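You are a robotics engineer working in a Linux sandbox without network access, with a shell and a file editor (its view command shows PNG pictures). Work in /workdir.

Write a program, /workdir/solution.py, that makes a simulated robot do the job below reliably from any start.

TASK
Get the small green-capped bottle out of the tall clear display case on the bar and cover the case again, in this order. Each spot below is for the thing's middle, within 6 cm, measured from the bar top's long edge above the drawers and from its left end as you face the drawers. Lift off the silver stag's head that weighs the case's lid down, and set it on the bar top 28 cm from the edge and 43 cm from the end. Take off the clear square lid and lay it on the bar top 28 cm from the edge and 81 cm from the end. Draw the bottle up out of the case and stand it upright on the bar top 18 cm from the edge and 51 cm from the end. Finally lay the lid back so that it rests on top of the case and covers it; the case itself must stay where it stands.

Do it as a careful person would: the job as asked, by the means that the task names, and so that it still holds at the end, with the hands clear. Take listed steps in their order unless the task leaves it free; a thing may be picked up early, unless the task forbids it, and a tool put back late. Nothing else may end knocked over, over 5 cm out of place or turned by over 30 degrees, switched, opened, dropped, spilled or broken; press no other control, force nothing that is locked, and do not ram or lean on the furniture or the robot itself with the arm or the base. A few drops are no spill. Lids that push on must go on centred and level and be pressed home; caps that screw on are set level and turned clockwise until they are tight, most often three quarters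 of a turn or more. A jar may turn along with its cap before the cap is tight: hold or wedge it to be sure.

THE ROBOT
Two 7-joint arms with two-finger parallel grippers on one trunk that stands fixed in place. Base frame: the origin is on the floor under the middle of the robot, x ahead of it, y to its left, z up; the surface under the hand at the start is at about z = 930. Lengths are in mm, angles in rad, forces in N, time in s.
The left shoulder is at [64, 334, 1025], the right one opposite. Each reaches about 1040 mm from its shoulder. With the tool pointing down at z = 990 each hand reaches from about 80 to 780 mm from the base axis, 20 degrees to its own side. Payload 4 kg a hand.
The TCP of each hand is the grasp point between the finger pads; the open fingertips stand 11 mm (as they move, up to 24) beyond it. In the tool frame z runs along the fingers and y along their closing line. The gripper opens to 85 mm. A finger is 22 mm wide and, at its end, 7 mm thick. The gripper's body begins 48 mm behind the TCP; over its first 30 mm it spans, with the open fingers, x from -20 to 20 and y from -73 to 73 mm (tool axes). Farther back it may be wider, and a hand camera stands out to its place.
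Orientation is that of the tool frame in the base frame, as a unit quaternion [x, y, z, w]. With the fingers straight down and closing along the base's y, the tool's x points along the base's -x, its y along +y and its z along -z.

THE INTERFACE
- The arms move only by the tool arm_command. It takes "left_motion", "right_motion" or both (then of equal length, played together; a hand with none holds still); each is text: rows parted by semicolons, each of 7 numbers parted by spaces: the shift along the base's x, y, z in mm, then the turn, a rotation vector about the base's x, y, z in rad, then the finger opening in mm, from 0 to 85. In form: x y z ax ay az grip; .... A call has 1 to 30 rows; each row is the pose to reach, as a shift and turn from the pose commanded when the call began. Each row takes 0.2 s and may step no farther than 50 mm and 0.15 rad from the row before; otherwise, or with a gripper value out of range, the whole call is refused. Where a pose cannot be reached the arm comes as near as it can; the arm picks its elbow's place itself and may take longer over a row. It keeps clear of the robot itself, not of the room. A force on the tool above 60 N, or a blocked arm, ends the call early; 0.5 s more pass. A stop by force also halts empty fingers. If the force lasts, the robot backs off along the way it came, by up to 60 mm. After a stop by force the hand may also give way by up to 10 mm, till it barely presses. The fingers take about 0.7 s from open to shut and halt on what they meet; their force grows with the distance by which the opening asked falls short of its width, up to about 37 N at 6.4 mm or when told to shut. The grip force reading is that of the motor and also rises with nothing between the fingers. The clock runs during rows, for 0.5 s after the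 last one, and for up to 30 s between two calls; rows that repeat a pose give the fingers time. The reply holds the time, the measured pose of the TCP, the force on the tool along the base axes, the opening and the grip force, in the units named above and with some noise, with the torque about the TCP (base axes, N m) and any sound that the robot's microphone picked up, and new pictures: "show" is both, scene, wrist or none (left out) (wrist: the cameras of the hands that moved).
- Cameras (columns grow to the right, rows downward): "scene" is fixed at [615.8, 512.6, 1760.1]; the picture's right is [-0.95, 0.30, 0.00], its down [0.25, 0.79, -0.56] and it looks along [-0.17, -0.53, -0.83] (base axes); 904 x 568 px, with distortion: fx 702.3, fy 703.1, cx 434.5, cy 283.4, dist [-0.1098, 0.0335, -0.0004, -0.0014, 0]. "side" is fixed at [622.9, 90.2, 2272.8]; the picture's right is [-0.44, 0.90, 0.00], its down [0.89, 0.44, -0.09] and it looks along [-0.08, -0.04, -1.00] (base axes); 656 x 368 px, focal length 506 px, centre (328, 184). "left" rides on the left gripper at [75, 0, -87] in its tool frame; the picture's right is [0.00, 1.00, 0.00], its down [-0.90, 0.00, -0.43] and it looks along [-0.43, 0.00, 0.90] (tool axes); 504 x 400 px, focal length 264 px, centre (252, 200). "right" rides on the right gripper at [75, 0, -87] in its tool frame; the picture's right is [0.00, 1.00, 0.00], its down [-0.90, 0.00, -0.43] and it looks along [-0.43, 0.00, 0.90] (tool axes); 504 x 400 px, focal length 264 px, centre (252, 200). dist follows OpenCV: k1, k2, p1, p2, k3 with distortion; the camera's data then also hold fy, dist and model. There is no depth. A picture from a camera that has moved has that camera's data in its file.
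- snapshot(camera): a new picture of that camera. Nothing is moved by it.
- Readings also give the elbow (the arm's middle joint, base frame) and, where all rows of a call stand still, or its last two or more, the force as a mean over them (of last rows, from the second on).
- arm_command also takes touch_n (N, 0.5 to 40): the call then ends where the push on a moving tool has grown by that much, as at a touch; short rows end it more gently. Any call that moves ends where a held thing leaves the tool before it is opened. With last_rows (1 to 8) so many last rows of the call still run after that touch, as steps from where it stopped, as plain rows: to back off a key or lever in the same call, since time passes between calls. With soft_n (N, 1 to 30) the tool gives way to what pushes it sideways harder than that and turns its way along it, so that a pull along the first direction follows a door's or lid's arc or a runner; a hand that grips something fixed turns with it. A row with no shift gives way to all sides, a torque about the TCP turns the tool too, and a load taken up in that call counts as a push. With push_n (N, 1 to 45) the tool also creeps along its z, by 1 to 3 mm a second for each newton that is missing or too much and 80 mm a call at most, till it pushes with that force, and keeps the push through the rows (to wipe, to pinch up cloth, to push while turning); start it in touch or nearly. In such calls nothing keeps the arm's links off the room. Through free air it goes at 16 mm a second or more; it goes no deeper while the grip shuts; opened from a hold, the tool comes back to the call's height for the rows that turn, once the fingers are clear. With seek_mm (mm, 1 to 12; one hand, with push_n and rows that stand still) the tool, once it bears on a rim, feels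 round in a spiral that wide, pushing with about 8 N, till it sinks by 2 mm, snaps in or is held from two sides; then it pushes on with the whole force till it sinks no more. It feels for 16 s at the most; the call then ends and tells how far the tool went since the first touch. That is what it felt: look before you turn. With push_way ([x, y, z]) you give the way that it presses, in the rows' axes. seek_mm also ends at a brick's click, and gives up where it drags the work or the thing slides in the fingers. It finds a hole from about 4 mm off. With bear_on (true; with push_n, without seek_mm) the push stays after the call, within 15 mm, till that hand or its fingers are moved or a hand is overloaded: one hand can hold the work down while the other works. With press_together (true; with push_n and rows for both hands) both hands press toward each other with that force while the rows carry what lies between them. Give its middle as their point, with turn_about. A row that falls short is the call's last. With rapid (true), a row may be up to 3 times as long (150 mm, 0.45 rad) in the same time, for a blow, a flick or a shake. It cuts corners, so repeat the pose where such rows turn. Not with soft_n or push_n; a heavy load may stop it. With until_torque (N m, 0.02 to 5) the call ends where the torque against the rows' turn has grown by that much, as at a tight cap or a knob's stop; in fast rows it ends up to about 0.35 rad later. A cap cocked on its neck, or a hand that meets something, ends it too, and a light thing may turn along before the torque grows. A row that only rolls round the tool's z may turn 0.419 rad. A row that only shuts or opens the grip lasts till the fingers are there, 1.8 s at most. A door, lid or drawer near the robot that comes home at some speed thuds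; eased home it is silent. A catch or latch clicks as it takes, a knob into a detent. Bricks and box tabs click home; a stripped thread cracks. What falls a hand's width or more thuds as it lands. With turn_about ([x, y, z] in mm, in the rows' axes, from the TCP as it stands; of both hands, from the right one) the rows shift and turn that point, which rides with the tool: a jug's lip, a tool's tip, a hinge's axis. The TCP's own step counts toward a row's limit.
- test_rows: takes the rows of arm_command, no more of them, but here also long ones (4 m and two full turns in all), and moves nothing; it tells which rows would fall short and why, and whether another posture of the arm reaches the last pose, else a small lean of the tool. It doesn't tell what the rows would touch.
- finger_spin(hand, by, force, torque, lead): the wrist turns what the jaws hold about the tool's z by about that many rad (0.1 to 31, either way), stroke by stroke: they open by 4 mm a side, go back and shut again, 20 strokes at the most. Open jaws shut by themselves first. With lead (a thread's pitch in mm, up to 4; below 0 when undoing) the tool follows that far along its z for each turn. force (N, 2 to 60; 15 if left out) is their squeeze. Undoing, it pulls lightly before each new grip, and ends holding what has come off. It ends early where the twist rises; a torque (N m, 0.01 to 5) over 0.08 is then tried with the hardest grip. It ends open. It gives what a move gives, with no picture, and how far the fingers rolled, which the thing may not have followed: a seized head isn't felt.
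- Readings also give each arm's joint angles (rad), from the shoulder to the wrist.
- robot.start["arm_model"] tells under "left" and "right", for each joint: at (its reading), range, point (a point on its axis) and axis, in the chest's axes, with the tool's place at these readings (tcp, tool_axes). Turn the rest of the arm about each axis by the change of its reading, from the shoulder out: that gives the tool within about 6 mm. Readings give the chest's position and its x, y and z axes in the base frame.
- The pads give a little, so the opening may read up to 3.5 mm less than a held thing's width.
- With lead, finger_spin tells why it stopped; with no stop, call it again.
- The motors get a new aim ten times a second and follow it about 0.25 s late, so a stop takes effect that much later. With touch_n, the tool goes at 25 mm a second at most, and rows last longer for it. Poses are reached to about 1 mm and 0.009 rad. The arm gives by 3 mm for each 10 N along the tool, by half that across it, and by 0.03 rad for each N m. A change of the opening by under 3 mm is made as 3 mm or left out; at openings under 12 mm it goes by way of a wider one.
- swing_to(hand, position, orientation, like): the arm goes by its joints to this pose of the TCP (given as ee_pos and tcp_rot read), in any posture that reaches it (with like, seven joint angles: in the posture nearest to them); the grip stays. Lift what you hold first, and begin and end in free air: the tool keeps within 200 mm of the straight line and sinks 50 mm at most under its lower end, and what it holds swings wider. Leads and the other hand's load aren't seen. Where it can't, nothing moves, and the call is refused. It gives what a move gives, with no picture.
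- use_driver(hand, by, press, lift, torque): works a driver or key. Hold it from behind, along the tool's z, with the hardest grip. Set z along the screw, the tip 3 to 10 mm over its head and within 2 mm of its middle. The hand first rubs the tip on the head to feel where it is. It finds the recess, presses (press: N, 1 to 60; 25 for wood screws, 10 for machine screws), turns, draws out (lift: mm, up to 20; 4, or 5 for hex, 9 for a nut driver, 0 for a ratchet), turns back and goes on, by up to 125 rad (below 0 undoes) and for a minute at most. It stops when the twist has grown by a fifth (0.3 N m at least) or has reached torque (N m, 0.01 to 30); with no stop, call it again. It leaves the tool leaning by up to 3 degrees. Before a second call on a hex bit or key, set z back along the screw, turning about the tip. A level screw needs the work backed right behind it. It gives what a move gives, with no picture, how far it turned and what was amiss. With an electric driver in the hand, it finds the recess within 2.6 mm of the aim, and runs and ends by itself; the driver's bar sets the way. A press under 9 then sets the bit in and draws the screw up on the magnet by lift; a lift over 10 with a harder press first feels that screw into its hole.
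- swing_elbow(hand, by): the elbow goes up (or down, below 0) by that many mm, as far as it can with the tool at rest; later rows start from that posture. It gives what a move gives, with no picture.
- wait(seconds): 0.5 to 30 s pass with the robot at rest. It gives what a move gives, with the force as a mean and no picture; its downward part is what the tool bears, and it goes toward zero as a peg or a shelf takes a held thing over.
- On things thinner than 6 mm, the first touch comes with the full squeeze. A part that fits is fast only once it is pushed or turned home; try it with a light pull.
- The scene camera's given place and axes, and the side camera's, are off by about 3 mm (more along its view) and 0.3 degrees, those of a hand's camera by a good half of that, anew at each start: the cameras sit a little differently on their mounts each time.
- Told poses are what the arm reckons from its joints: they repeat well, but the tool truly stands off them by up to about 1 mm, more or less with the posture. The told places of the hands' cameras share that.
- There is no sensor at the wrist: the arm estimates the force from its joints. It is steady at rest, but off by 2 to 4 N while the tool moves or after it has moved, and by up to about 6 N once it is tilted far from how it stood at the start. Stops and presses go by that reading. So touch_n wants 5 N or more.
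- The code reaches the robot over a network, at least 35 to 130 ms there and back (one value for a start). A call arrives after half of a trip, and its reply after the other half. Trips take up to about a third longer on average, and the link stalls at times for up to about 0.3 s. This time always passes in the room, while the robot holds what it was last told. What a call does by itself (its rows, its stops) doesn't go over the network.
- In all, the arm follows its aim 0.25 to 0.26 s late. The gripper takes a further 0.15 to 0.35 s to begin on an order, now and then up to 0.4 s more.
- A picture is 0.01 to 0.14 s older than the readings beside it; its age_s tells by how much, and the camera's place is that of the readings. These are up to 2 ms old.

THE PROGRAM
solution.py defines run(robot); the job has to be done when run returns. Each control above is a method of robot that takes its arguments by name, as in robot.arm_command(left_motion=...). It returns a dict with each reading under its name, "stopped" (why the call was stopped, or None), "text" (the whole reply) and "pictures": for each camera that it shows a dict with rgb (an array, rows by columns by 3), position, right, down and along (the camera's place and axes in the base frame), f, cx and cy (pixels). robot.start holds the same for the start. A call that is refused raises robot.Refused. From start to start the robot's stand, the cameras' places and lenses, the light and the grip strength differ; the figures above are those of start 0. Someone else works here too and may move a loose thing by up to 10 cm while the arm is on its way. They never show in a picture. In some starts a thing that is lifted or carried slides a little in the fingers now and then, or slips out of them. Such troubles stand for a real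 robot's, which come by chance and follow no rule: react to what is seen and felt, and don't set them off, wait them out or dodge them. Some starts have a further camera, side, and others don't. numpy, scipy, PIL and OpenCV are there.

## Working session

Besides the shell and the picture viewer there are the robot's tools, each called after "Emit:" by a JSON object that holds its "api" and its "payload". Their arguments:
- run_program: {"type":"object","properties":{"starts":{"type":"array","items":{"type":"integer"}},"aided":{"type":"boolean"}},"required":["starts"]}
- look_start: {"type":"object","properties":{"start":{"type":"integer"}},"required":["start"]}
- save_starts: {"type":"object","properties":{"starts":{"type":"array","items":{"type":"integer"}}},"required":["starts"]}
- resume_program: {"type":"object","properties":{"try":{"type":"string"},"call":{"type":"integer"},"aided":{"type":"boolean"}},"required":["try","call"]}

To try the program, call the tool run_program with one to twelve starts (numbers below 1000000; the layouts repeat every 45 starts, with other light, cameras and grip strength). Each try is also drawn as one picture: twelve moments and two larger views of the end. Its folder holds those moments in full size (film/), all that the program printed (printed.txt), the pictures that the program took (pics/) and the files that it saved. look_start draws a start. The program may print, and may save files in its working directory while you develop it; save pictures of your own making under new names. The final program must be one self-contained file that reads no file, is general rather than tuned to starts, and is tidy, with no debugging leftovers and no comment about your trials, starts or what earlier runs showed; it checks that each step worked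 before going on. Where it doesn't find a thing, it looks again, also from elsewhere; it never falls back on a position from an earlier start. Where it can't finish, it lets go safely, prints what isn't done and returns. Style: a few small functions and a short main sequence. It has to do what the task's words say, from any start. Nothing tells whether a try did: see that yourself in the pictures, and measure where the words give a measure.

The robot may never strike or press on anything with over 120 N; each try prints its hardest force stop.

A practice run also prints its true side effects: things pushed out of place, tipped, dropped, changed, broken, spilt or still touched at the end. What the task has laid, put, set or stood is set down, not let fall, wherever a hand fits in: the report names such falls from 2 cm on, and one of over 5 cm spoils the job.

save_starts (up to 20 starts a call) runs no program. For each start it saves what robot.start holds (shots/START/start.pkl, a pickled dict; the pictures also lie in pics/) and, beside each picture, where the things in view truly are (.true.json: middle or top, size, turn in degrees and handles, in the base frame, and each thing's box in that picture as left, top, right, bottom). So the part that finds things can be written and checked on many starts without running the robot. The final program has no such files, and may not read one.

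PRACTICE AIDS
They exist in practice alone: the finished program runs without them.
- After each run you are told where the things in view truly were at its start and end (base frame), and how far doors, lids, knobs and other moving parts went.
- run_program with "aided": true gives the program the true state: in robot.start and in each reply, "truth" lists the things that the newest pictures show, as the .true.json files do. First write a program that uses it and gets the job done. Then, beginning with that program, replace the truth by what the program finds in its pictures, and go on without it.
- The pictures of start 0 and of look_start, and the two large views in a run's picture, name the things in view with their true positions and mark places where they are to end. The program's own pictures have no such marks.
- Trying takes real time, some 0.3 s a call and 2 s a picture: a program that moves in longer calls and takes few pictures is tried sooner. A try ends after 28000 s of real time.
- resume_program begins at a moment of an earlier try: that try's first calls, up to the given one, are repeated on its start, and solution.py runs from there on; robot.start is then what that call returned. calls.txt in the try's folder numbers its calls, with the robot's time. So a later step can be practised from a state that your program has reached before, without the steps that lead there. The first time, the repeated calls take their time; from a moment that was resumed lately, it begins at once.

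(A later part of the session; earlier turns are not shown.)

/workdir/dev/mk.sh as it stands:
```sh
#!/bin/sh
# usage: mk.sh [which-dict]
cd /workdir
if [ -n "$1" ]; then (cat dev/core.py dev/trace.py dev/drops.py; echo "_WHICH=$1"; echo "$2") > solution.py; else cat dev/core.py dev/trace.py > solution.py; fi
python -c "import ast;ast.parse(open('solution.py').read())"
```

Emit:
{"api": "run_program", "payload": {"starts": [0,1,2,3], "aided": true}}

```text
start 0: the program ran to its end; ended at 638 s after 1463 calls; force stops 0; side effects: none; picture: runs/046_start0/film.png
truly, at the start (base frame, mm): stag head pourer middle [652.0, 49.0, 1099.0], turned 0.0 degrees; bar top top [748.0, 50.0, 930.0], turned -90.0 degrees; display case lid middle [650.0, 50.0, 1070.0], turned 0.0 degrees; clear display case middle [650.0, 50.0, 1000.0], turned 0.0 degrees
truly, at the end (base frame, mm): stag head pourer middle [651.0, 234.0, 956.0], turned -1.0 degrees; bar top top [748.0, 50.0, 930.0], turned -90.0 degrees; display case lid middle [650.0, -144.0, 933.0], turned 0.0 degrees; green-capped bottle middle [543.0, 155.0, 976.0], turned 38.0 degrees; clear display case middle [651.0, 44.0, 1000.0], turned -1.0 degrees; green bottle cap middle [543.0, 155.0, 1023.0], turned 38.0 degrees
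truly, parts that move: top left bar cupboard drawer slides from 0 (shut) to 455 (open) mm: 0 at the start, 0 to 0 on the way, 0 at the end; second left bar cupboard drawer slides from 0 (shut) to 455 (open) mm: 0 at the start, 0 to 0 on the way, 0 at the end; gift box lid turns from 0 (shut) to 170 (open) degrees: -0 at the start, -0 to -0 on the way, -0 at the end
SET g71 L1 rel [-61.  46.] y-107
  found bottle look 1 [595.  94. 949.] y167 t91
   used ['left grip 71'] end [550. 155. 976.] y94 t0 case [ 650.   50. 1000.] y0 t0
SET g79 L1 rel [-22. -65.] y-7
  found bottle look 1 [630. -13. 949.] y-94 t91
bottle: it is not where it was
  found bottle look 1 [630. -13. 949.] y-94 t91
   used ['left grip 72', 'left grip 72'] end [552. 153. 976.] y-125 t0 case [ 650.   50. 1000.] y0 t0
   setup g73: it slipped out of the fingers
SET g73 L1 rel [55. 51.] y-83
  found bottle look 0 [640. 129. 976.] y-11 t0
   used ['left grip 2'] end [549. 154. 976.] y-11 t0 case [ 651.   44. 1000.] y-1 t0
SET g72 L1 rel [-62.  47.] y91
  found bottle look 1 [591.  95. 949.] y2 t91
   used ['left grip 75'] end [543. 155. 976.] y38 t0 case [ 651.   44. 1000.] y-1 t0
t=638 calls 1463 tests 1256 pics 37

start 1: the program ran to its end; ended at 520 s after 492 calls; force stops 0; side effects: none; picture: runs/046_start1/film.png
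truly, at the start (base frame, mm): stag head pourer middle [602.0, -1.0, 1099.0], turned 0.0 degrees; bar top top [697.0, 0.0, 930.0], turned -90.0 degrees; display case lid middle [600.0, 0.0, 1070.0], turned 0.0 degrees; clear display case middle [600.0, 0.0, 1000.0], turned 0.0 degrees
truly, at the end (base frame, mm): stag head pourer middle [605.0, 183.0, 956.0], turned 3.0 degrees; bar top top [697.0, 0.0, 930.0], turned -90.0 degrees; display case lid middle [604.0, -199.0, 933.0], turned 1.0 degrees; green-capped bottle middle [504.0, 103.0, 976.0], turned -29.0 degrees; clear display case middle [600.0, 0.0, 1000.0], turned 0.0 degrees; green bottle cap middle [504.0, 103.0, 1023.0], turned -29.0 degrees
truly, parts that move: top left bar cupboard drawer slides from 0 (shut) to 455 (open) mm: 0 at the start, 0 to 0 on the way, 0 at the end; right bar cupboard drawer slides from 0 (shut) to 455 (open) mm: 0 at the start, 0 to 0 on the way, 0 at the end; second left bar cupboard drawer slides from 0 (shut) to 455 (open) mm: 0 at the start, 0 to 0 on the way, 0 at the end
SET g72 L1 rel [-30. -63.] y-2
  found bottle look 1 [573. -59. 949.] y-92 t91
bottle: it is not where it was
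  found bottle look 1 [573. -59. 949.] y-92 t91
   used ['left grip 71', 'left grip 71'] end [504.  98. 976.] y96 t0 case [ 600.    0. 1000.] y0 t0
SET g71 L1 rel [-30.  60.] y-2
  found bottle look 1 [574.  60. 949.] y-92 t91
bottle: it is not where it was
  found bottle look 1 [574.  60. 949.] y-92 t91
   used ['left grip 71', 'left grip 71'] end [504. 103. 976.] y-39 t0 case [ 600.    0. 1000.] y0 t0
   setup g75: it is not where it was
SET g75 L1 rel [54. 63.] y1
  found bottle look 0 [504. 103. 976.] y-39 t0
   used ['left grip 0'] end [501. 102. 976.] y-39 t0 case [ 600.    0. 1000.] y0 t0
   setup g72: it slipped out of the fingers
SET g72 L1 rel [ 8. 65.] y-4
  found bottle look 1 [467.  29. 949.] y-26 t91
bottle: it is not where it was
  found bottle look 1 [467.  29. 949.] y-26 t91
   used ['left grip 50', 'left grip 50'] end [504. 103. 976.] y-29 t0 case [ 600.    0. 1000.] y0 t0
t=520 calls 492 tests 271 pics 41

start 2: the program ran to its end; ended at 638 s after 2049 calls; force stops 0; side effects: none; picture: runs/046_start2/film.png
truly, at the start (base frame, mm): stag head pourer middle [602.0, -51.0, 1099.0], turned 0.0 degrees; bar top top [697.0, -50.0, 930.0], turned -90.0 degrees; display case lid middle [600.0, -50.0, 1070.0], turned 0.0 degrees; clear display case middle [600.0, -50.0, 1000.0], turned 0.0 degrees
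truly, at the end (base frame, mm): stag head pourer middle [601.0, 131.0, 956.0], turned 2.0 degrees; bar top top [697.0, -50.0, 930.0], turned -90.0 degrees; display case lid middle [596.0, -249.0, 933.0], turned 0.0 degrees; green-capped bottle middle [500.0, 50.0, 976.0], turned -38.0 degrees; clear display case middle [600.0, -52.0, 1000.0], turned 0.0 degrees; green bottle cap middle [500.0, 50.0, 1023.0], turned -38.0 degrees
truly, parts that move: right bar cupboard drawer slides from 0 (shut) to 455 (open) mm: 0 at the start, 0 to 0 on the way, 0 at the end; top left bar cupboard drawer slides from 0 (shut) to 455 (open) mm: 0 at the start, 0 to 0 on the way, 0 at the end; second left bar cupboard drawer slides from 0 (shut) to 455 (open) mm: 0 at the start, 0 to 0 on the way, 0 at the end; gift box lid turns from 0 (shut) to 170 (open) degrees: -0 at the start, -0 to -0 on the way, -0 at the end
SET g72 L1 rel [-16.  68.] y-11
  found bottle look 1 [585.  19. 949.] y-101 t91
bottle: it is not where it was
  found bottle look 1 [585.  19. 949.] y-101 t91
   used ['left grip 71', 'left grip 71'] end [500.  52. 976.] y-48 t0 case [ 600.  -52. 1000.] y0 t0
SET g71 L1 rel [-68.  35.] y-94
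  found bottle look 1 [530. -15. 949.] y175 t91
   used ['left grip 71'] end [499.  52. 976.] y94 t0 case [ 600.  -52. 1000.] y0 t0
SET g71 L1 rel [-1. 63.] y-2
  found bottle look 1 [600.  14. 949.] y-91 t91
bottle: it is not where it was
  found bottle look 1 [600.  14. 949.] y-91 t91
   used ['left grip 71', 'left grip 71'] end [499.  52. 976.] y-38 t0 case [ 600.  -52. 1000.] y0 t0
   setup g72: it is not where it was
SET g72 L1 rel [ 67. -16.] y95
  found bottle look 0 [499.  52. 976.] y-38 t0
   used ['left grip 4'] end [500.  50. 976.] y-38 t0 case [ 600.  -52. 1000.] y0 t0
t=638 calls 2049 tests 1838 pics 36

start 3: the program ran to its end; ended at 661 s after 2590 calls; force stops 0; side effects: none; picture: runs/046_start3/film.png
truly, at the start (base frame, mm): stag head pourer middle [552.0, -1.0, 1099.0], turned 0.0 degrees; bar top top [647.0, 0.0, 930.0], turned -90.0 degrees; display case lid middle [550.0, 0.0, 1070.0], turned 0.0 degrees; clear display case middle [550.0, 0.0, 1000.0], turned 0.0 degrees
truly, at the end (base frame, mm): stag head pourer middle [549.0, 181.0, 956.0], turned -2.0 degrees; bar top top [647.0, 0.0, 930.0], turned -90.0 degrees; display case lid middle [549.0, -198.0, 933.0], turned 1.0 degrees; green-capped bottle middle [449.0, 103.0, 976.0], turned 154.0 degrees; clear display case middle [550.0, 0.0, 1000.0], turned 0.0 degrees; green bottle cap middle [449.0, 103.0, 1023.0], turned 155.0 degrees; hip flask cap middle [772.0, -443.0, 1022.0], turned -102.0 degrees; round hip flask middle [772.0, -443.0, 977.0], turned -102.0 degrees
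truly, parts that move: gift box lid turns from 0 (shut) to 170 (open) degrees: -0 at the start, -0 to -0 on the way, -0 at the end
SET g72 L1 rel [-45. -66.] y-2
  found bottle look 1 [506. -63. 949.] y-90 t91
bottle: it is not where it was
  found bottle look 1 [506. -63. 949.] y-90 t91
   used ['left grip 71', 'left grip 71'] end [451. 105. 976.] y-36 t0 case [ 550.    0. 1000.] y0 t0
   setup g76: it is not where it was
SET g76 L1 rel [12. 64.] y178
  found bottle look 0 [451. 105. 976.] y-36 t0
   used ['left grip 0'] end [449. 103. 976.] y-36 t0 case [ 550.    0. 1000.] y0 t0
SET g71 L1 rel [-13.  61.] y10
  found bottle look 1 [537.  61. 950.] y101 t90
bottle: it is not where it was
  found bottle look 1 [537.  61. 950.] y101 t90
   used ['left grip 71', 'left grip 71'] end [451. 103. 976.] y154 t0 case [ 550.    0. 1000.] y0 t0
   setup g72: it is not where it was
SET g72 L1 rel [ 67. -43.] y101
  found bottle look 0 [451. 103. 976.] y154 t0
   used ['left grip 2'] end [449. 103. 976.] y154 t0 case [ 550.    0. 1000.] y0 t0
t=661 calls 2590 tests 2389 pics 34
```

```bash
cd /workdir && ls runs | tail -5 && grep -n "slipped" -B8 runs/046_start0/log.txt | cut -c1-190 | head -30; grep -n "slipped" -B8 runs/046_start1/log.txt | cut -c1-190 | head -30; cat dev/drops.py
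```

```text
045_start202
046_start0
046_start1
046_start2
046_start3
279- 439.6 pick bottle
280- 440.8    l [ 552.5  221.7 1046.3] f [-2.2  2.   0.1] w 28.8 gf 0.0  | [552. 153. 976.] y-125 t0
281- 443.6    l [ 554.1  174.4 1027.7] f [-3.   1.8  0. ] w 28.8 gf 0.1  | [552. 153. 976.] y-125 t0
282- 445.2    l [ 554.   174.9 1027.8] f [-2.5  3.6  0.4] w 24.0 gf 0.2  | [553. 153. 977.] y-125 t0
283- 447.1    l [ 554.   174.9 1027.8] f [-2.4  3.6  0.6] w 21.2 gf 33.9  | [553. 153. 977.] y-125 t1
284- 447.1 place bottle
285- 453.2    l [ 622.6  163.6 1159.1] f [-3.5 -0.1  0.3] w 21.2 gf 33.9  | [ 600.  150. 1109.] y-60 t45
286- 455.0    l [ 645.2  160.1 1159. ] f [-2.7  0.2 -0.1] w 10.8 gf 0.1 stopped in row 7 (left hand): the held thing left the tool;  heard: thud | [629. 141. 980.] y-10 t19
287: 455.0 !! place bottle Mishap('it slipped out of the fingers')
319- 434.1    l [ 470.7  155.4 1045.5] f [0.9 4.4 2.3] w 29.7 gf 0.0  | [501. 102. 976.] y-39 t0
320- 434.1 pick bottle
321- 434.9    l [ 469.8  155.8 1045.1] f [1.5 4.4 1.9] w 29.7 gf 0.1  | [501. 102. 976.] y-39 t0
322- 437.7    l [ 495.5  115.7 1027.8] f [0.5 3.5 3. ] w 29.7 gf 0.2  | [501. 102. 976.] y-39 t0
323- 439.3    l [ 495.2  115.7 1028. ] f [0.4 4.  3. ] w 24.4 gf 0.2  | [501. 102. 977.] y-39 t0
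324- 440.9    l [ 495.3  115.5 1028.5] f [0.1 3.8 4.7] w 20.9 gf 35.3  | [502. 103. 977.] y-39 t0
325- 440.9 place bottle
326- 442.6    l [ 497.1  114.5 1104.2] f [-2.   3.1  1.4] w 10.3 gf 0.0 stopped in row 5 (left hand): the held thing left the tool;  | [463.  32. 951.] y-25 t88
327: 442.6 !! place bottle Mishap('it slipped out of the fingers')
def _setup(robot):
    rnd=_random.Random(int(abs(robot.start['left_ee_pos'][1]*10)))
    for name,ks in _WHICH.items(): _DROP[name]=[k and rnd.randint(*k) for k in ks]
```

```bash
cd /workdir && dev/mk.sh "{\"stag's head\":[(3,7)],'bottle':[(7,12)],'lid':[(2,8),0,(6,14)]}" && tail -3 solution.py
```

```text
    for name,ks in _WHICH.items(): _DROP[name]=[k and rnd.randint(*k) for k in ks]
_WHICH={"stag's head":[(3,7)],'bottle':[(7,12)],'lid':[(2,8),0,(6,14)]}
```

Emit:
{"api": "run_program", "payload": {"starts": [35,36,39,37,38,41], "aided": true}}

```text
start 35: the program ran to its end; ended at 382 s after 256 calls; force stops 0; side effects: none; picture: runs/047_start35/film.png
truly, at the start (base frame, mm): stag head pourer middle [602.0, -1.0, 1099.0], turned 0.0 degrees; bar top top [697.0, 0.0, 930.0], turned -90.0 degrees; display case lid middle [600.0, 0.0, 1070.0], turned 0.0 degrees; clear display case middle [600.0, 0.0, 1000.0], turned 0.0 degrees
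truly, at the end (base frame, mm): stag head pourer middle [617.0, 182.0, 956.0], turned 23.0 degrees; bar top top [697.0, 0.0, 930.0], turned -90.0 degrees; display case lid middle [602.0, -3.0, 1070.0], turned 180.0 degrees; green-capped bottle middle [503.0, 106.0, 976.0], turned -7.0 degrees; clear display case middle [602.0, -3.0, 1000.0], turned -1.0 degrees; green bottle cap middle [503.0, 106.0, 1023.0], turned -7.0 degrees
truly, parts that move: top left bar cupboard drawer slides from 0 (shut) to 455 (open) mm: 0 at the start, 0 to 0 on the way, 0 at the end; right bar cupboard drawer slides from 0 (shut) to 455 (open) mm: 0 at the start, 0 to 0 on the way, 0 at the end; second left bar cupboard drawer slides from 0 (shut) to 455 (open) mm: 0 at the start, 0 to 0 on the way, 0 at the end; gift box lid turns from 0 (shut) to 170 (open) degrees: -0 at the start, -0 to -0 on the way, -0 at the end
stag's head: DEV DROP at row 3
  found stag's head look 0 [ 608.   22. 1099.] y4 t1
stag's head: it is not where it was
  found stag's head look 0 [ 608.   22. 1099.] y4 t1
stag's head: the way is not clear
  found stag's head look 0 [ 610.   22. 1099.] y4 t1
stag's head: the way is not clear
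  found stag's head look 0 [ 612.   18. 1099.] y5 t1
lid: DEV DROP at row 7
  found lid look 0 [ 599. -117.  933.] y2 t0
bottle: DEV DROP at row 9
  found bottle look 1 [499.  78. 949.] y-132 t91
lid: DEV DROP at row 14
  found lid look 0 [ 382. -257.  933.] y141 t0
t=382 calls 256 tests 60 pics 40

start 36: the program ran to its end; ended at 730 s after 614 calls; force stops 0; side effects: dash bottle tipped; dash bottle/cap on the floor; dash bottle was dropped, not set down; stag pourer was dropped, not set down; picture: runs/047_start36/film.png
truly, at the start (base frame, mm): stag head pourer middle [602.0, -51.0, 1099.0], turned 0.0 degrees; bar top top [697.0, -50.0, 930.0], turned -90.0 degrees; display case lid middle [600.0, -50.0, 1070.0], turned 0.0 degrees; clear display case middle [600.0, -50.0, 1000.0], turned 0.0 degrees
truly, at the end (base frame, mm): stag head pourer middle [603.0, 131.0, 956.0], turned 97.0 degrees; bar top top [697.0, -50.0, 930.0], turned -90.0 degrees; display case lid middle [602.0, -248.0, 933.0], turned -1.0 degrees; clear display case middle [599.0, -50.0, 1000.0], turned 0.0 degrees
truly, parts that move: right bar cupboard drawer slides from 0 (shut) to 455 (open) mm: 0 at the start, 0 to 0 on the way, 0 at the end; top left bar cupboard drawer slides from 0 (shut) to 455 (open) mm: 0 at the start, 0 to 0 on the way, 0 at the end; second left bar cupboard drawer slides from 0 (shut) to 455 (open) mm: 0 at the start, 0 to 0 on the way, 0 at the end; gift box lid turns from 0 (shut) to 170 (open) degrees: -0 at the start, -0 to -0 on the way, -0 at the end
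stag's head: DEV DROP at row 6
  found stag's head look 0 [477. 205. 956.] y95 t1
lid: DEV DROP at row 3
  found lid look 0 [ 599.  -51. 1072.] y0 t2
bottle: DEV DROP at row 8
  found bottle look 1 [353.  46.  19.] y87 t91
bottle: no way to move it was found
  found bottle look 1 [353.  46.  19.] y87 t91
bottle: it is not where it was
  found bottle look 1 [353.  46.  19.] y87 t91
bottle: the fingers did not get hold of it
bottle: the arm fell short
bottle: the arm fell short
bottle: the arm fell short
bottle: the arm fell short
bottle: the arm fell short
bottle: the arm fell short
Stopped: the bottle could not be put in its place. Not done: stand the bottle on the bar; cover the case; check that all is still in place; take the hands away
t=730 calls 614 tests 239 pics 138

start 39: the program ran to its end; ended at 277 s after 214 calls; force stops 0; side effects: dash bottle was dropped, not set down; green-capped bottle was let fall 15 cm into its place; picture: runs/047_start39/film.png
truly, at the start (base frame, mm): stag head pourer middle [602.0, -51.0, 1099.0], turned 0.0 degrees; bar top top [697.0, -50.0, 930.0], turned -90.0 degrees; display case lid middle [600.0, -50.0, 1070.0], turned 0.0 degrees; clear display case middle [600.0, -50.0, 1000.0], turned 0.0 degrees
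truly, at the end (base frame, mm): stag head pourer middle [601.0, 133.0, 956.0], turned -102.0 degrees; bar top top [697.0, -50.0, 930.0], turned -90.0 degrees; display case lid middle [601.0, -51.0, 1070.0], turned 90.0 degrees; green-capped bottle middle [503.0, 53.0, 976.0], turned -94.0 degrees; clear display case middle [601.0, -52.0, 1000.0], turned 0.0 degrees; green bottle cap middle [503.0, 53.0, 1023.0], turned -94.0 degrees
truly, parts that move: right bar cupboard drawer slides from 0 (shut) to 455 (open) mm: 0 at the start, 0 to 0 on the way, 0 at the end; top left bar cupboard drawer slides from 0 (shut) to 455 (open) mm: 0 at the start, 0 to 0 on the way, 0 at the end; second left bar cupboard drawer slides from 0 (shut) to 455 (open) mm: 0 at the start, 0 to 0 on the way, 0 at the end; gift box lid turns from 0 (shut) to 170 (open) degrees: -0 at the start, -0 to -0 on the way, -0 at the end
stag's head: DEV DROP at row 6
  found stag's head look 0 [742. 201. 956.] y-103 t1
lid: DEV DROP at row 6
  found lid look 0 [ 603. -132.  933.] y6 t0
bottle: DEV DROP at row 11
  found bottle look 0 [535.  15. 976.] y-94 t0
lid: DEV DROP at row 14
  found lid look 0 [ 597. -302.  933.] y63 t0
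t=277 calls 214 tests 53 pics 39

start 37: the program ran to its end; ended at 298 s after 208 calls; force stops 0; side effects: dash bottle was dropped, not set down; green-capped bottle was let fall 14 cm into its place; picture: runs/047_start37/film.png
truly, at the start (base frame, mm): stag head pourer middle [552.0, -1.0, 1099.0], turned 0.0 degrees; bar top top [647.0, 0.0, 930.0], turned -90.0 degrees; display case lid middle [550.0, 0.0, 1070.0], turned 0.0 degrees; clear display case middle [550.0, 0.0, 1000.0], turned 0.0 degrees
truly, at the end (base frame, mm): stag head pourer middle [552.0, 182.0, 956.0], turned 91.0 degrees; bar top top [647.0, 0.0, 930.0], turned -90.0 degrees; display case lid middle [555.0, -15.0, 1073.0], turned 9.0 degrees; green-capped bottle middle [450.0, 102.0, 976.0], turned -86.0 degrees; clear display case middle [553.0, -16.0, 1000.0], turned 10.0 degrees; green bottle cap middle [450.0, 102.0, 1023.0], turned -86.0 degrees; hip flask cap middle [772.0, -443.0, 1022.0], turned -102.0 degrees; round hip flask middle [772.0, -443.0, 977.0], turned -102.0 degrees
truly, parts that move: gift box lid turns from 0 (shut) to 170 (open) degrees: -0 at the start, -0 to -0 on the way, -0 at the end
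stag's head: DEV DROP at row 3
  found stag's head look 0 [545. 234. 956.] y93 t1
lid: DEV DROP at row 8
  found lid look 0 [ 551. -177.  933.] y-1 t0
bottle: DEV DROP at row 9
  found bottle look 0 [508.  46. 976.] y-86 t0
lid: DEV DROP at row 13
  found lid look 0 [ 585. -261.  933.] y25 t180
t=298 calls 208 tests 50 pics 36

start 38: the program ran to its end; ended at 382 s after 257 calls; force stops 0; side effects: none; picture: runs/047_start38/film.png
truly, at the start (base frame, mm): stag head pourer middle [652.0, -1.0, 1099.0], turned 0.0 degrees; bar top top [747.0, 0.0, 930.0], turned -90.0 degrees; display case lid middle [650.0, 0.0, 1070.0], turned 0.0 degrees; clear display case middle [650.0, 0.0, 1000.0], turned 0.0 degrees
truly, at the end (base frame, mm): stag head pourer middle [651.0, 183.0, 956.0], turned 7.0 degrees; bar top top [747.0, 0.0, 930.0], turned -90.0 degrees; display case lid middle [653.0, -7.0, 1070.0], turned -89.0 degrees; green-capped bottle middle [550.0, 105.0, 976.0], turned 154.0 degrees; clear display case middle [653.0, -8.0, 1000.0], turned 1.0 degrees; green bottle cap middle [550.0, 105.0, 1023.0], turned 154.0 degrees
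truly, parts that move: top left bar cupboard drawer slides from 0 (shut) to 455 (open) mm: 0 at the start, 0 to 0 on the way, 0 at the end; second left bar cupboard drawer slides from 0 (shut) to 455 (open) mm: 0 at the start, 0 to 0 on the way, 0 at the end; atomiser button slides from 0 (shut) to 4 (open) mm: -0 at the start, -0 to -0 on the way, -0 at the end; right bar cupboard drawer slides from 0 (shut) to 455 (open) mm: 0 at the start, 0 to 0 on the way, 0 at the end; gift box lid turns from 0 (shut) to 170 (open) degrees: -0 at the start, -0 to -0 on the way, -0 at the end
stag's head: DEV DROP at row 3
  found stag's head look 0 [ 660.   25. 1099.] y2 t1
stag's head: the way is not clear
  found stag's head look 0 [ 660.   19. 1099.] y5 t1
stag's head: the way is not clear
  found stag's head look 0 [ 661.    9. 1099.] y4 t1
lid: DEV DROP at row 8
  found lid look 0 [ 658. -139.  933.] y1 t0
bottle: DEV DROP at row 10
  found bottle look 1 [462. 100. 949.] y110 t91
bottle: it is not where it was
  found bottle look 1 [462. 100. 949.] y110 t91
lid: DEV DROP at row 11
  found lid look 0 [ 654. -112.  933.] y5 t0
t=382 calls 257 tests 61 pics 42

start 41: the program ran to its end; ended at 331 s after 246 calls; force stops 0; side effects: dash bottle was dropped, not set down; green-capped bottle was let fall 14 cm into its place; picture: runs/047_start41/film.png
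truly, at the start (base frame, mm): stag head pourer middle [652.0, -1.0, 1099.0], turned 0.0 degrees; bar top top [747.0, 0.0, 930.0], turned -90.0 degrees; display case lid middle [650.0, 0.0, 1070.0], turned 0.0 degrees; clear display case middle [650.0, 0.0, 1000.0], turned 0.0 degrees
truly, at the end (base frame, mm): stag head pourer middle [656.0, 183.0, 956.0], turned -1.0 degrees; bar top top [747.0, 0.0, 930.0], turned -90.0 degrees; display case lid middle [650.0, -1.0, 1070.0], turned 89.0 degrees; green-capped bottle middle [555.0, 103.0, 976.0], turned -91.0 degrees; clear display case middle [651.0, 0.0, 1000.0], turned -1.0 degrees; green bottle cap middle [555.0, 103.0, 1023.0], turned -91.0 degrees
truly, parts that move: top left bar cupboard drawer slides from 0 (shut) to 455 (open) mm: 0 at the start, 0 to 0 on the way, 0 at the end; second left bar cupboard drawer slides from 0 (shut) to 455 (open) mm: 0 at the start, 0 to 0 on the way, 0 at the end; atomiser button slides from 0 (shut) to 4 (open) mm: -0 at the start, -0 to -0 on the way, -0 at the end
stag's head: DEV DROP at row 3
  found stag's head look 0 [ 653.    8. 1099.] y0 t1
lid: DEV DROP at row 2
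  found lid look 0 [ 650.   -1. 1070.] y-1 t0
bottle: DEV DROP at row 12
  found bottle look 0 [561.  92. 976.] y-91 t0
lid: it is not where it was
lid: DEV DROP at row 13
  found lid look 0 [621. -90. 933.] y-22 t180
lid: it slipped out of the fingers
  found lid look 0 [488.  28. 933.] y-160 t0
lid: it slipped out of the fingers
  found lid look 0 [ 650.   -5. 1072.] y179 t3
t=331 calls 246 tests 60 pics 42
```

```bash
cd /workdir && grep -n "DEV DROP" runs/047_start36/log.txt | cut -c1-150; awk '/DEV DROP at row 8/{f=1} f' runs/047_start36/log.txt | grep -v "^ *[0-9.]* *[lr] \[" | grep -v "test:" | grep -v " pic " | cut -c1-170 | head -70
```

```text
42:  52.4 !! place stag's head Mishap('DEV DROP at row 6')
118: 118.3 !! place lid Mishap('DEV DROP at row 3')
171: 164.2 !! place bottle Mishap('DEV DROP at row 8')
 164.2 !! place bottle Mishap('DEV DROP at row 8')
 165.3 find bottle
 169.3      match n48 r30 z930 rest z0 -> 0.99 [599.4 -50.9] y0.2 (0.0s)
 169.3   notice bottle False [516.8  33.3 930. ] y-0.1 look 0 | true [353.  46.  19.] y87 t91
 171.4      match n96 r40 z930 rest z20 -> 0.56 [513.8   2.9] y1.9 (0.2s)
 171.4   notice bottle False [516.8  33.3 930. ] y-0.1 look 0 | true [353.  46.  19.] y87 t91
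 173.2      match n96 r135 z930 rest z20 -> 0.60 [564.9  81.8] y-104.2 (1.2s)
 173.2   notice bottle True [564.9  81.8 930. ] y-104.2 look 1 | true [353.  46.  19.] y87 t91
 176.4      match n96 r40 z930 rest z20 -> 0.53 [560.5  86.2] y-113.2 (0.2s)
 176.4   notice bottle False [564.9  81.8 930. ] y-104.2 look 1 | true [353.  46.  19.] y87 t91
 179.0      match n96 r135 z930 rest z20 -> 0.58 [314.3  42.4] y-79.5 (1.3s)
 179.0   notice bottle False [564.9  81.8 930. ] y-104.2 look 1 | true [353.  46.  19.] y87 t91
 182.8      match n96 r135 z930 rest z20 -> 0.53 [568.4 109.1] y-105.1 (1.4s)
 182.8   notice bottle False [564.9  81.8 930. ] y-104.2 look 1 | true [353.  46.  19.] y87 t91
 187.4      match n96 r135 z930 rest z20 -> 0.66 [590.3  94.9] y-126.3 (1.2s)
 187.4   notice bottle True [590.3  94.9 930. ] y-126.3 look 1 | true [353.  46.  19.] y87 t91
 190.9   notice bottle False [590.3  94.9 930. ] y-126.3 look 1 | true [353.  46.  19.] y87 t91
 193.4      match n96 r135 z930 rest z20 -> 0.60 [646.2 129.7] y29.6 (1.3s)
 193.4   notice bottle True [646.2 129.7 930. ] y29.6 look 1 | true [353.  46.  19.] y87 t91
 196.7      match n96 r40 z930 rest z20 -> 0.53 [620.4  89.2] y-96.5 (0.2s)
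 196.7   notice bottle False [646.2 129.7 930. ] y29.6 look 1 | true [353.  46.  19.] y87 t91
 202.4      match n96 r135 z930 rest z20 -> 0.55 [ 506.8 -335.7] y17.2 (1.3s)
 202.4   notice bottle False [646.2 129.7 930. ] y29.6 look 1 | true [353.  46.  19.] y87 t91
 207.1      match n96 r135 z930 rest z20 -> 0.57 [313.3 361. ] y92.0 (1.4s)
 207.1   notice bottle False [646.2 129.7 930. ] y29.6 look 1 | true [353.  46.  19.] y87 t91
 212.8      match n96 r135 z930 rest z20 -> 0.53 [ 782.8 -161.4] y-40.7 (1.3s)
 212.8   notice bottle False [646.2 129.7 930. ] y29.6 look 1 | true [353.  46.  19.] y87 t91
 220.2      match n96 r135 z930 rest z20 -> 0.58 [835.6 309.5] y175.0 (1.3s)
 220.2   notice bottle False [646.2 129.7 930. ] y29.6 look 1 | true [353.  46.  19.] y87 t91
 226.2      match n96 r135 z930 rest z20 -> 0.56 [ 565.7 -443.5] y129.3 (1.3s)
 226.2   notice bottle False [646.2 129.7 930. ] y29.6 look 1 | true [353.  46.  19.] y87 t91
 230.4      match n24 r135 z930 rest z0 -> 0.74 [ 823.  -496.1] y0.1 (0.0s)
 230.4      match n96 r135 z930 rest z20 -> 0.61 [ 839.4 -494.1] y-102.1 (1.3s)
 230.4   notice bottle True [ 823.  -496.1  930. ] y0.1 look 0 | true [353.  46.  19.] y87 t91
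 234.0      match n96 r40 z930 rest z20 -> 0.55 [ 823.3 -509.3] y-90.7 (0.2s)
 234.0   notice bottle False [ 823.  -496.1  930. ] y0.1 look 0 | true [353.  46.  19.] y87 t91
 241.4      match n48 r30 z930 rest z0 -> 0.88 [597.2 -50.9] y0.5 (0.0s)
 241.4   notice bottle False [ 823.  -496.1  930. ] y0.1 look 0 | true [353.  46.  19.] y87 t91
 243.5   notice bottle False [ 823.  -496.1  930. ] y0.1 look 0 | true [353.  46.  19.] y87 t91
 245.3      match n96 r135 z930 rest z20 -> 0.63 [573.  166.3] y162.5 (1.1s)
 245.3   notice bottle True [573.  166.3 930. ] y162.5 look 1 | true [353.  46.  19.] y87 t91
 248.7      match n96 r40 z930 rest z20 -> 0.55 [604.3 158.2] y97.1 (0.2s)
 248.7   notice bottle False [573.  166.3 930. ] y162.5 look 1 | true [353.  46.  19.] y87 t91
 251.8      match n96 r135 z930 rest z20 -> 0.61 [501.8 -15.3] y-14.9 (1.2s)
 251.8   notice bottle True [501.8 -15.3 930. ] y-14.9 look 1 | true [353.  46.  19.] y87 t91
 255.0   notice bottle False [501.8 -15.3 930. ] y-14.9 look 1 | true [353.  46.  19.] y87 t91
 257.6      match n96 r135 z930 rest z20 -> 0.57 [494.1 135.5] y9.4 (1.3s)
 257.6   notice bottle False [501.8 -15.3 930. ] y-14.9 look 1 | true [353.  46.  19.] y87 t91
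 262.4      match n96 r135 z930 rest z20 -> 0.65 [601.9  89.5] y-119.6 (1.2s)
 262.4   notice bottle True [601.9  89.5 930. ] y-119.6 look 1 | true [353.  46.  19.] y87 t91
 266.1      match n96 r40 z930 rest z20 -> 0.56 [615.6  87.7] y-71.4 (0.2s)
 266.1   notice bottle False [601.9  89.5 930. ] y-119.6 look 1 | true [353.  46.  19.] y87 t91
 268.5      match n96 r135 z930 rest z20 -> 0.66 [624.6  89.6] y-90.9 (1.3s)
 268.5   notice bottle True [624.6  89.6 930. ] y-90.9 look 1 | true [353.  46.  19.] y87 t91
 271.8      match n96 r40 z930 rest z20 -> 0.56 [615.1 103.9] y-73.1 (0.2s)
 271.8   notice bottle False [624.6  89.6 930. ] y-90.9 look 1 | true [353.  46.  19.] y87 t91
 276.9      match n96 r135 z930 rest z20 -> 0.62 [ 318.2 -146.1] y157.1 (1.2s)
 276.9   notice bottle True [ 318.2 -146.1  930. ] y157.1 look 1 | true [353.  46.  19.] y87 t91
 284.0   notice bottle False [ 318.2 -146.1  930. ] y157.1 look 1 | true [353.  46.  19.] y87 t91
 288.2   notice bottle False [ 318.2 -146.1  930. ] y157.1 look 1 | true [353.  46.  19.] y87 t91
 294.0      match n96 r135 z930 rest z20 -> 0.61 [ 838.9 -185.2] y-7.5 (1.4s)
 294.0   notice bottle True [ 838.9 -185.2  930. ] y-7.5 look 1 | true [353.  46.  19.] y87 t91
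 298.0   notice bottle False [ 838.9 -185.2  930. ] y-7.5 look 1 | true [353.  46.  19.] y87 t91
 304.2      match n96 r135 z930 rest z20 -> 0.59 [695.2 498.4] y14.7 (1.4s)
 304.2   notice bottle False [ 838.9 -185.2  930. ] y-7.5 look 1 | true [353.  46.  19.] y87 t91
 309.9      match n96 r135 z930 rest z20 -> 0.56 [ 559.7 -443.7] y129.7 (1.4s)
 309.9   notice bottle False [ 838.9 -185.2  930. ] y-7.5 look 1 | true [353.  46.  19.] y87 t91
 314.0      match n24 r135 z930 rest z0 -> 0.87 [ 823.9 -496.1] y0.1 (0.0s)
 314.0      match n96 r135 z930 rest z20 -> 0.58 [ 847.  -568.7] y-107.4 (1.4s)
 314.0   notice bottle True [ 823.9 -496.1  930. ] y0.1 look 0 | true [353.  46.  19.] y87 t91
```

```bash
cd /workdir && grep -E "align|survey|covered|DEV DROP" runs/047_start37/log.txt | cut -c1-200; awk '/DEV DROP at row 13/{f=1} f' runs/047_start37/log.txt | grep -v "test:" | cut -c1-190 | tail -42
```

```text
  16.0 survey
  28.3    survey None case [550.5   1.4] y-0.4 | true [ 550.    0. 1000.] y0 t0 lid [ 550.    0. 1070.] y0 t0 corner [271.8 612.9]
  52.5 !! place stag's head Mishap('DEV DROP at row 3')
 119.2 !! place lid Mishap('DEV DROP at row 8')
 169.4 !! place bottle Mishap('DEV DROP at row 9')
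 206.0 covered
 206.0    covered False case [552.7 -16.4] y10.7 | true [ 553.  -17. 1000.] y10 t0 lid [ 552. -197.  933.] y0 t0 corner [271.8 612.9]
 222.6 !! place lid Mishap('DEV DROP at row 13')
 244.2 covered
 244.2    covered False case [553.  -14.8] y9.5 | true [ 553.  -16. 1000.] y10 t0 lid [ 585. -261.  933.] y25 t180 corner [271.8 612.9]
 262.0 align
 263.2    align None case [553.5 -15.6] y9.8 | true [ 553.  -16. 1000.] y10 t0 lid [ 553.  -16. 1085.] y10 t180 corner [271.8 612.9]
 289.2 covered
 289.2    covered True case [553.2 -14.6] y9.8 | true [ 553.  -16. 1000.] y10 t0 lid [ 555.  -15. 1073.] y9 t180 corner [271.8 612.9]
 246.8 pick lid
 247.7    r [ 565.1 -270.5  998.1] f [ 1.1  0.7 -1.7] w 84.6 gf 0.0  | [ 585. -261.  933.] y25 t180
 250.3    r [ 584.6 -261.8  952.6] f [-0.2 -0.5  0.5] w 84.6 gf 0.1  | [ 585. -261.  933.] y25 t180
 253.8    r [ 584.7 -261.9  944.9] f [0.4 1.  1.3] w 84.6 gf 0.4 stopped in row 14 (right hand): the force on the tool change | [ 585. -261.  933.] y25 t180
 254.6    r [ 584.8 -262.2  949.1] f [ 0.6  1.  -1.5] w 84.6 gf 0.1  | [ 585. -261.  933.] y25 t180
 256.0    r [ 584.8 -262.2  949.1] f [ 0.6  1.  -1.6] w 76.8 gf 0.1  | [ 585. -261.  933.] y25 t180
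 257.6    r [ 584.8 -262.2  949.4] f [ 0.9  0.9 -1.2] w 74.1 gf 34.2  | [ 585. -261.  933.] y25 t180
 257.6 place lid
 262.0    r [ 552.1  -15.1 1101.9] f [ 1.1  1.5 -0.5] w 74.1 gf 34.0  | [ 553.  -15. 1085.] y10 t180
 262.0 align
 262.0    pic 32 call 192
 262.0      match n48 r30 z930 rest z0 -> 0.81 [553.7 -15.3] y9.9 (0.0s)
 263.2    r [ 552.7  -15.8 1101.6] f [ 0.9  1.8 -0.9] w 74.1 gf 33.5  | [ 553.  -16. 1085.] y10 t180
 263.2    pic 33 call 194
 263.2      match n48 r30 z930 rest z0 -> 0.80 [553.5 -15.6] y9.8 (0.0s)
 263.2    align None case [553.5 -15.6] y9.8 | true [ 553.  -16. 1000.] y10 t0 lid [ 553.  -16. 1085.] y10 t180 corner [271.8 612.9]
 267.3    r [ 552.8  -15.6 1089.6] f [ 2.2  0.8 -0.1] w 74.1 gf 34.3 stopped in row 15 (right hand): the force on the tool change | [ 553.  -15. 1073.] y10 t180
 284.5    r [ 554.8  -15.6 1089.5] f [-0.4  1.7  3.3] w 74.1 gf 33.7  | [ 555.  -15. 1073.] y9 t180
 286.7    r [ 554.8  -15.9 1089.5] f [-0.1  1.2 -1.9] w 85.0 gf 0.0  | [ 555.  -15. 1073.] y9 t180
 287.7    r [ 534.   -19.6 1130.9] f [ 1.5  1.2 -2.2] w 85.0 gf 0.0  | [ 555.  -15. 1073.] y9 t180
 287.7 find lid
 289.2    r [ 526.5  -14.8 1162.1] f [ 1.   1.2 -1.8] w 85.0 gf 0.1  
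 289.2    pic 34 call 201
 289.2      match n48 r30 z930 rest z0 -> 0.76 [553.2 -14.6] y9.8 (0.0s)
 289.2      match n96 r35 z1067 rest z0 -> 0.95 [555.1 -15. ] y9.0 (0.1s)
 289.2   notice lid True [ 555.1  -15.  1067. ] y9.0 look 0 | true [ 555.  -15. 1073.] y9 t180
 289.2 covered
 289.2    covered True case [553.2 -14.6] y9.8 | true [ 553.  -16. 1000.] y10 t0 lid [ 555.  -15. 1073.] y9 t180 corner [271.8 612.9]
 292.4    r [ 400.  -340.7 1189.8] f [ 1.   1.6 -0.6] w 85.0 gf 0.0  
 294.8    l [ 473.9  142.4 1158.2] f [-0.5  0.6  0.2] w 84.6 gf 0.1  
 294.8    pic 35 call 206
 294.8      match n227 r20 z930 rest z0 -> 0.72 [551.6 183.3] y92.0 (0.1s)
 294.8      match n227 r20 z930 rest z18 -> 0.38 [537.5 183.3] y47.0 (0.1s)
 294.8      match n227 r20 z930 rest z24 -> 0.35 [537.6 181. ] y-84.0 (0.1s)
 294.8      match n227 r20 z930 rest z37 -> 0.43 [551.6 173.8] y180.0 (0.1s)
 294.8      match n227 r20 z930 rest z36 -> 0.37 [553.9 175. ] y4.0 (0.1s)
 294.8      match n227 r20 z930 rest z55 -> 0.42 [552.8 182.1] y153.0 (0.1s)
 294.8   notice stag's head True [551.6 183.3 930. ] y92.0 look 0 | true [552. 182. 956.] y91 t1
 294.8      match n24 r20 z930 rest z0 -> 1.00 [451. 103.] y0.3 (0.0s)
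 294.8      match n96 r20 z930 rest z20 -> 0.58 [430.6  83. ] y-137.0 (0.0s)
 294.8   notice bottle True [451. 103. 930.] y0.3 look 0 | true [450. 102. 976.] y-86 t0
 297.9    l [ 399.6  340.8 1190.8] f [ 0.3 -0.3  1.7] w 84.6 gf 0.1  
```

```bash
cd /workdir && awk '/DEV DROP at row 8/{f=1} f' runs/047_start36/log.txt | awk '$1>313' | grep -E "notice bottle True|  -> |!!|pick|hover" | cut -c1-170 | head -40; echo; awk '$1>160 && $1<200' runs/047_start37/log.txt | grep -v "test:" | cut -c1-170 | head -40; grep -E "match n48" runs/047_start37/log.txt | cut -c1-100
```

```text
 314.0   notice bottle True [ 823.9 -496.1  930. ] y0.1 look 0 | true [353.  46.  19.] y87 t91
 317.8   notice bottle True [ 831.6 -509.2  930. ] y-102.2 look 1 | true [353.  46.  19.] y87 t91
 317.8 !! plan bottle Mishap('no way to move it was found')
 351.5   notice bottle True [ 822.5 -494.3  930. ] y0.0 look 0 | true [353.  46.  19.] y87 t91
 357.0   notice bottle True [ 823.4 -496.2  930. ] y0.1 look 0 | true [353.  46.  19.] y87 t91
 378.7   notice bottle True [610.9  87.  930. ] y-108.3 look 1 | true [353.  46.  19.] y87 t91
 389.0   notice bottle True [618.2 106.9 930. ] y-60.9 look 1 | true [353.  46.  19.] y87 t91
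 418.7   notice bottle True [ 842.5 -527.7  930. ] y90.0 look 1 | true [353.  46.  19.] y87 t91
 424.6   notice bottle True [ 823.7 -496.3  930. ] y0.1 look 0 | true [353.  46.  19.] y87 t91
 428.2   notice bottle True [ 832.3 -509.5  930. ] y-95.9 look 1 | true [353.  46.  19.] y87 t91
 428.2   -> right grip 76 [ 826.7 -461.5  964.3 -101.6    8.2   35.4] to [ 489.7   36.7 1025.2 -130.9  -80.    -0. ] goal tilt 0
 428.2 hover bottle
 441.7 !! hover bottle Mishap('it is not where it was')
 463.6   notice bottle True [ 820.8 -413.9  930. ] y140.6 look 1 | true [353.  46.  19.] y87 t91
 469.3   notice bottle True [ 838.9 -493.5  930. ] y-104.2 look 1 | true [353.  46.  19.] y87 t91
 490.7   notice bottle True [592.4  94.8 930. ] y-128.2 look 1 | true [353.  46.  19.] y87 t91
 501.3   notice bottle True [618.6 107.  930. ] y-60.6 look 1 | true [353.  46.  19.] y87 t91
 529.8   notice bottle True [ 820.9 -414.5  930. ] y141.4 look 1 | true [353.  46.  19.] y87 t91
 535.5   notice bottle True [ 823.9 -496.5  930. ] y0.1 look 0 | true [353.  46.  19.] y87 t91
 539.2   notice bottle True [ 831.8 -509.8  930. ] y-96.1 look 1 | true [353.  46.  19.] y87 t91
 539.2   -> right grip 76 [ 826.5 -461.8  964.3 -101.9    8.2   35.4] to [ 489.6   36.7 1025.2 -131.1  -80.     0. ] goal tilt 0
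 539.2 hover bottle
 552.5 pick bottle
 554.7 !! pick bottle Misfit('the fingers did not get hold of it')
 577.5   notice bottle True [ 842.2 -528.5  930. ] y90.2 look 1 | true [353.  46.  19.] y87 t91
 602.0   notice bottle True [603.6  89.3 930. ] y-118.0 look 1 | true [353.  46.  19.] y87 t91
 612.4   notice bottle True [618.5 106.1 930. ] y-61.7 look 1 | true [353.  46.  19.] y87 t91
 642.0   notice bottle True [ 842.1 -528.1  930. ] y90.4 look 1 | true [353.  46.  19.] y87 t91
 647.9   notice bottle True [ 824.3 -498.1  930. ] y0.1 look 0 | true [353.  46.  19.] y87 t91
 664.1   notice bottle True [ 317.9 -146.8  930. ] y158.1 look 1 | true [353.  46.  19.] y87 t91
 680.1 !! find bottle Misfit('the arm fell short')
 693.1 !! find bottle Misfit('the arm fell short')
 702.0 !! find bottle Misfit('the arm fell short')
 711.4 !! find bottle Misfit('the arm fell short')
 720.9 !! find bottle Misfit('the arm fell short')
 730.1 !! find bottle Misfit('the arm fell short')

 160.7    l [ 525.3    0.9 1112.7] f [-0.2 -0.4  0.8] w 30.0 gf 0.2  | [ 550.    0. 1004.] y-90 t0
 163.3    l [ 546.3    1.2 1067.3] f [-0.4 -2.3  1.6] w 30.0 gf 0.0  | [ 550.    0. 1004.] y-90 t0
 164.7    l [ 546.4    1.2 1067.4] f [0.1 0.  0.5] w 24.2 gf 0.3  | [ 550.    0. 1005.] y-90 t0
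 166.3    l [ 546.4    1.1 1067.5] f [ 0.1 -0.1  0.7] w 21.1 gf 35.2  | [ 550.    1. 1005.] y-90 t1
 166.3 place bottle
 169.4    l [ 447.2  102.7 1197.7] f [1.3 0.2 0.8] w 25.0 gf 0.1  heard: thud | [508.  46. 976.] y-86 t0
 169.4 !! place bottle Mishap('DEV DROP at row 9')
 170.4    l [ 426.1  102.9 1243.7] f [0.6 0.  0.5] w 25.0 gf 0.1  | [508.  46. 976.] y-86 t0
 170.4 find bottle
 172.7    l [ 520.7    0.5 1143.7] f [1.8 0.2 1.4] w 25.0 gf 0.1  
 174.7    l [ 520.6    0.7 1143.7] f [1.9 0.2 1.2] w 84.6 gf 0.1  
 174.7    pic 20 call 125
 174.7      match n48 r30 z930 rest z0 -> 0.86 [552.7 -16.4] y10.7 (0.0s)
 174.7      match n24 r40 z930 rest z0 -> 1.00 [508.9  45.7] y0.3 (0.0s)
 174.7   notice bottle True [508.9  45.7 930. ] y0.3 look 0 | true [508.  46. 976.] y-86 t0
 174.7 plan bottle
 174.7   -> left grip 2 [ 505.5   49.  1039.5  -44.7   25.     0. ] to [ 448.6  106.2 1039.5  -44.7   25.     0. ] goal tilt 0
 174.7 hover bottle
 177.3    l [ 520.6    0.8 1143.7] f [1.9 0.2 1.2] w 30.0 gf 0.0  | [508.  46. 976.] y-86 t0
 179.9    l [ 490.    64.5 1085. ] f [ 0.9 -1.3  0.5] w 30.0 gf 0.1  | [508.  46. 976.] y-86 t0
 179.9    pic 21 call 130
 179.9      match n24 r15 z930 rest z0 -> 1.00 [510.   47.2] y0.3 (0.0s)
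 179.9   notice bottle True [510.   47.2 930. ] y0.3 look 0 | true [508.  46. 976.] y-86 t0
 179.9 pick bottle
 180.9    l [ 492.3   64.6 1084.2] f [1.3 0.  0.3] w 30.0 gf 0.0  | [508.  46. 976.] y-86 t0
 183.5    l [ 506.    51.3 1039.5] f [ 1.6 -1.2  0.3] w 30.0 gf 0.1  | [508.  46. 976.] y-86 t0
 184.9    l [ 506.6   50.8 1039.7] f [1.  0.1 0.8] w 24.2 gf 0.2  | [508.  46. 977.] y-86 t0
 186.9    l [ 506.5   50.7 1039.7] f [1.1 0.2 0.9] w 21.1 gf 34.4  | [509.  47. 977.] y-86 t1
 186.9 place bottle
 188.8    l [ 447.9  106.5 1053.8] f [ 1.4 -1.  -1. ] w 21.1 gf 33.4  | [450. 103. 991.] y-86 t1
 192.7    l [ 448.   106.2 1039.7] f [-0.6 -0.6  1.2] w 21.1 gf 34.0 stopped in row 17 (left hand): the force on the tool changed | [450. 103. 977.] y-86 t1
 194.3    l [ 448.4  106.5 1039.7] f [ 0.9 -1.6 -0.4] w 30.0 gf 0.0  | [450. 102. 976.] y-86 t0
 195.3    l [ 433.2  121.1 1085. ] f [0.3 0.2 0.3] w 30.0 gf 0.1  | [450. 102. 976.] y-86 t0
 195.3 find bottle
 198.1    l [ 422.   103.3 1115.5] f [ 1.  -0.8  1.7] w 30.0 gf 0.0  
 107.6      match n48 r30 z930 rest z0 -> 0.72 [549.8   1.1] y-0.2 (0.0s)
 124.1      match n48 r30 z930 rest z0 -> 0.87 [549.8   1.1] y-0.1 (0.0s)
 155.4      match n48 r30 z930 rest z0 -> 0.91 [550.    1.3] y0.3 (0.0s)
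 174.7      match n48 r30 z930 rest z0 -> 0.86 [552.7 -16.4] y10.7 (0.0s)
 226.6      match n48 r30 z930 rest z0 -> 0.88 [553.  -14.8] y9.5 (0.0s)
 262.0      match n48 r30 z930 rest z0 -> 0.81 [553.7 -15.3] y9.9 (0.0s)
 263.2      match n48 r30 z930 rest z0 -> 0.80 [553.5 -15.6] y9.8 (0.0s)
 289.2      match n48 r30 z930 rest z0 -> 0.76 [553.2 -14.6] y9.8 (0.0s)
```

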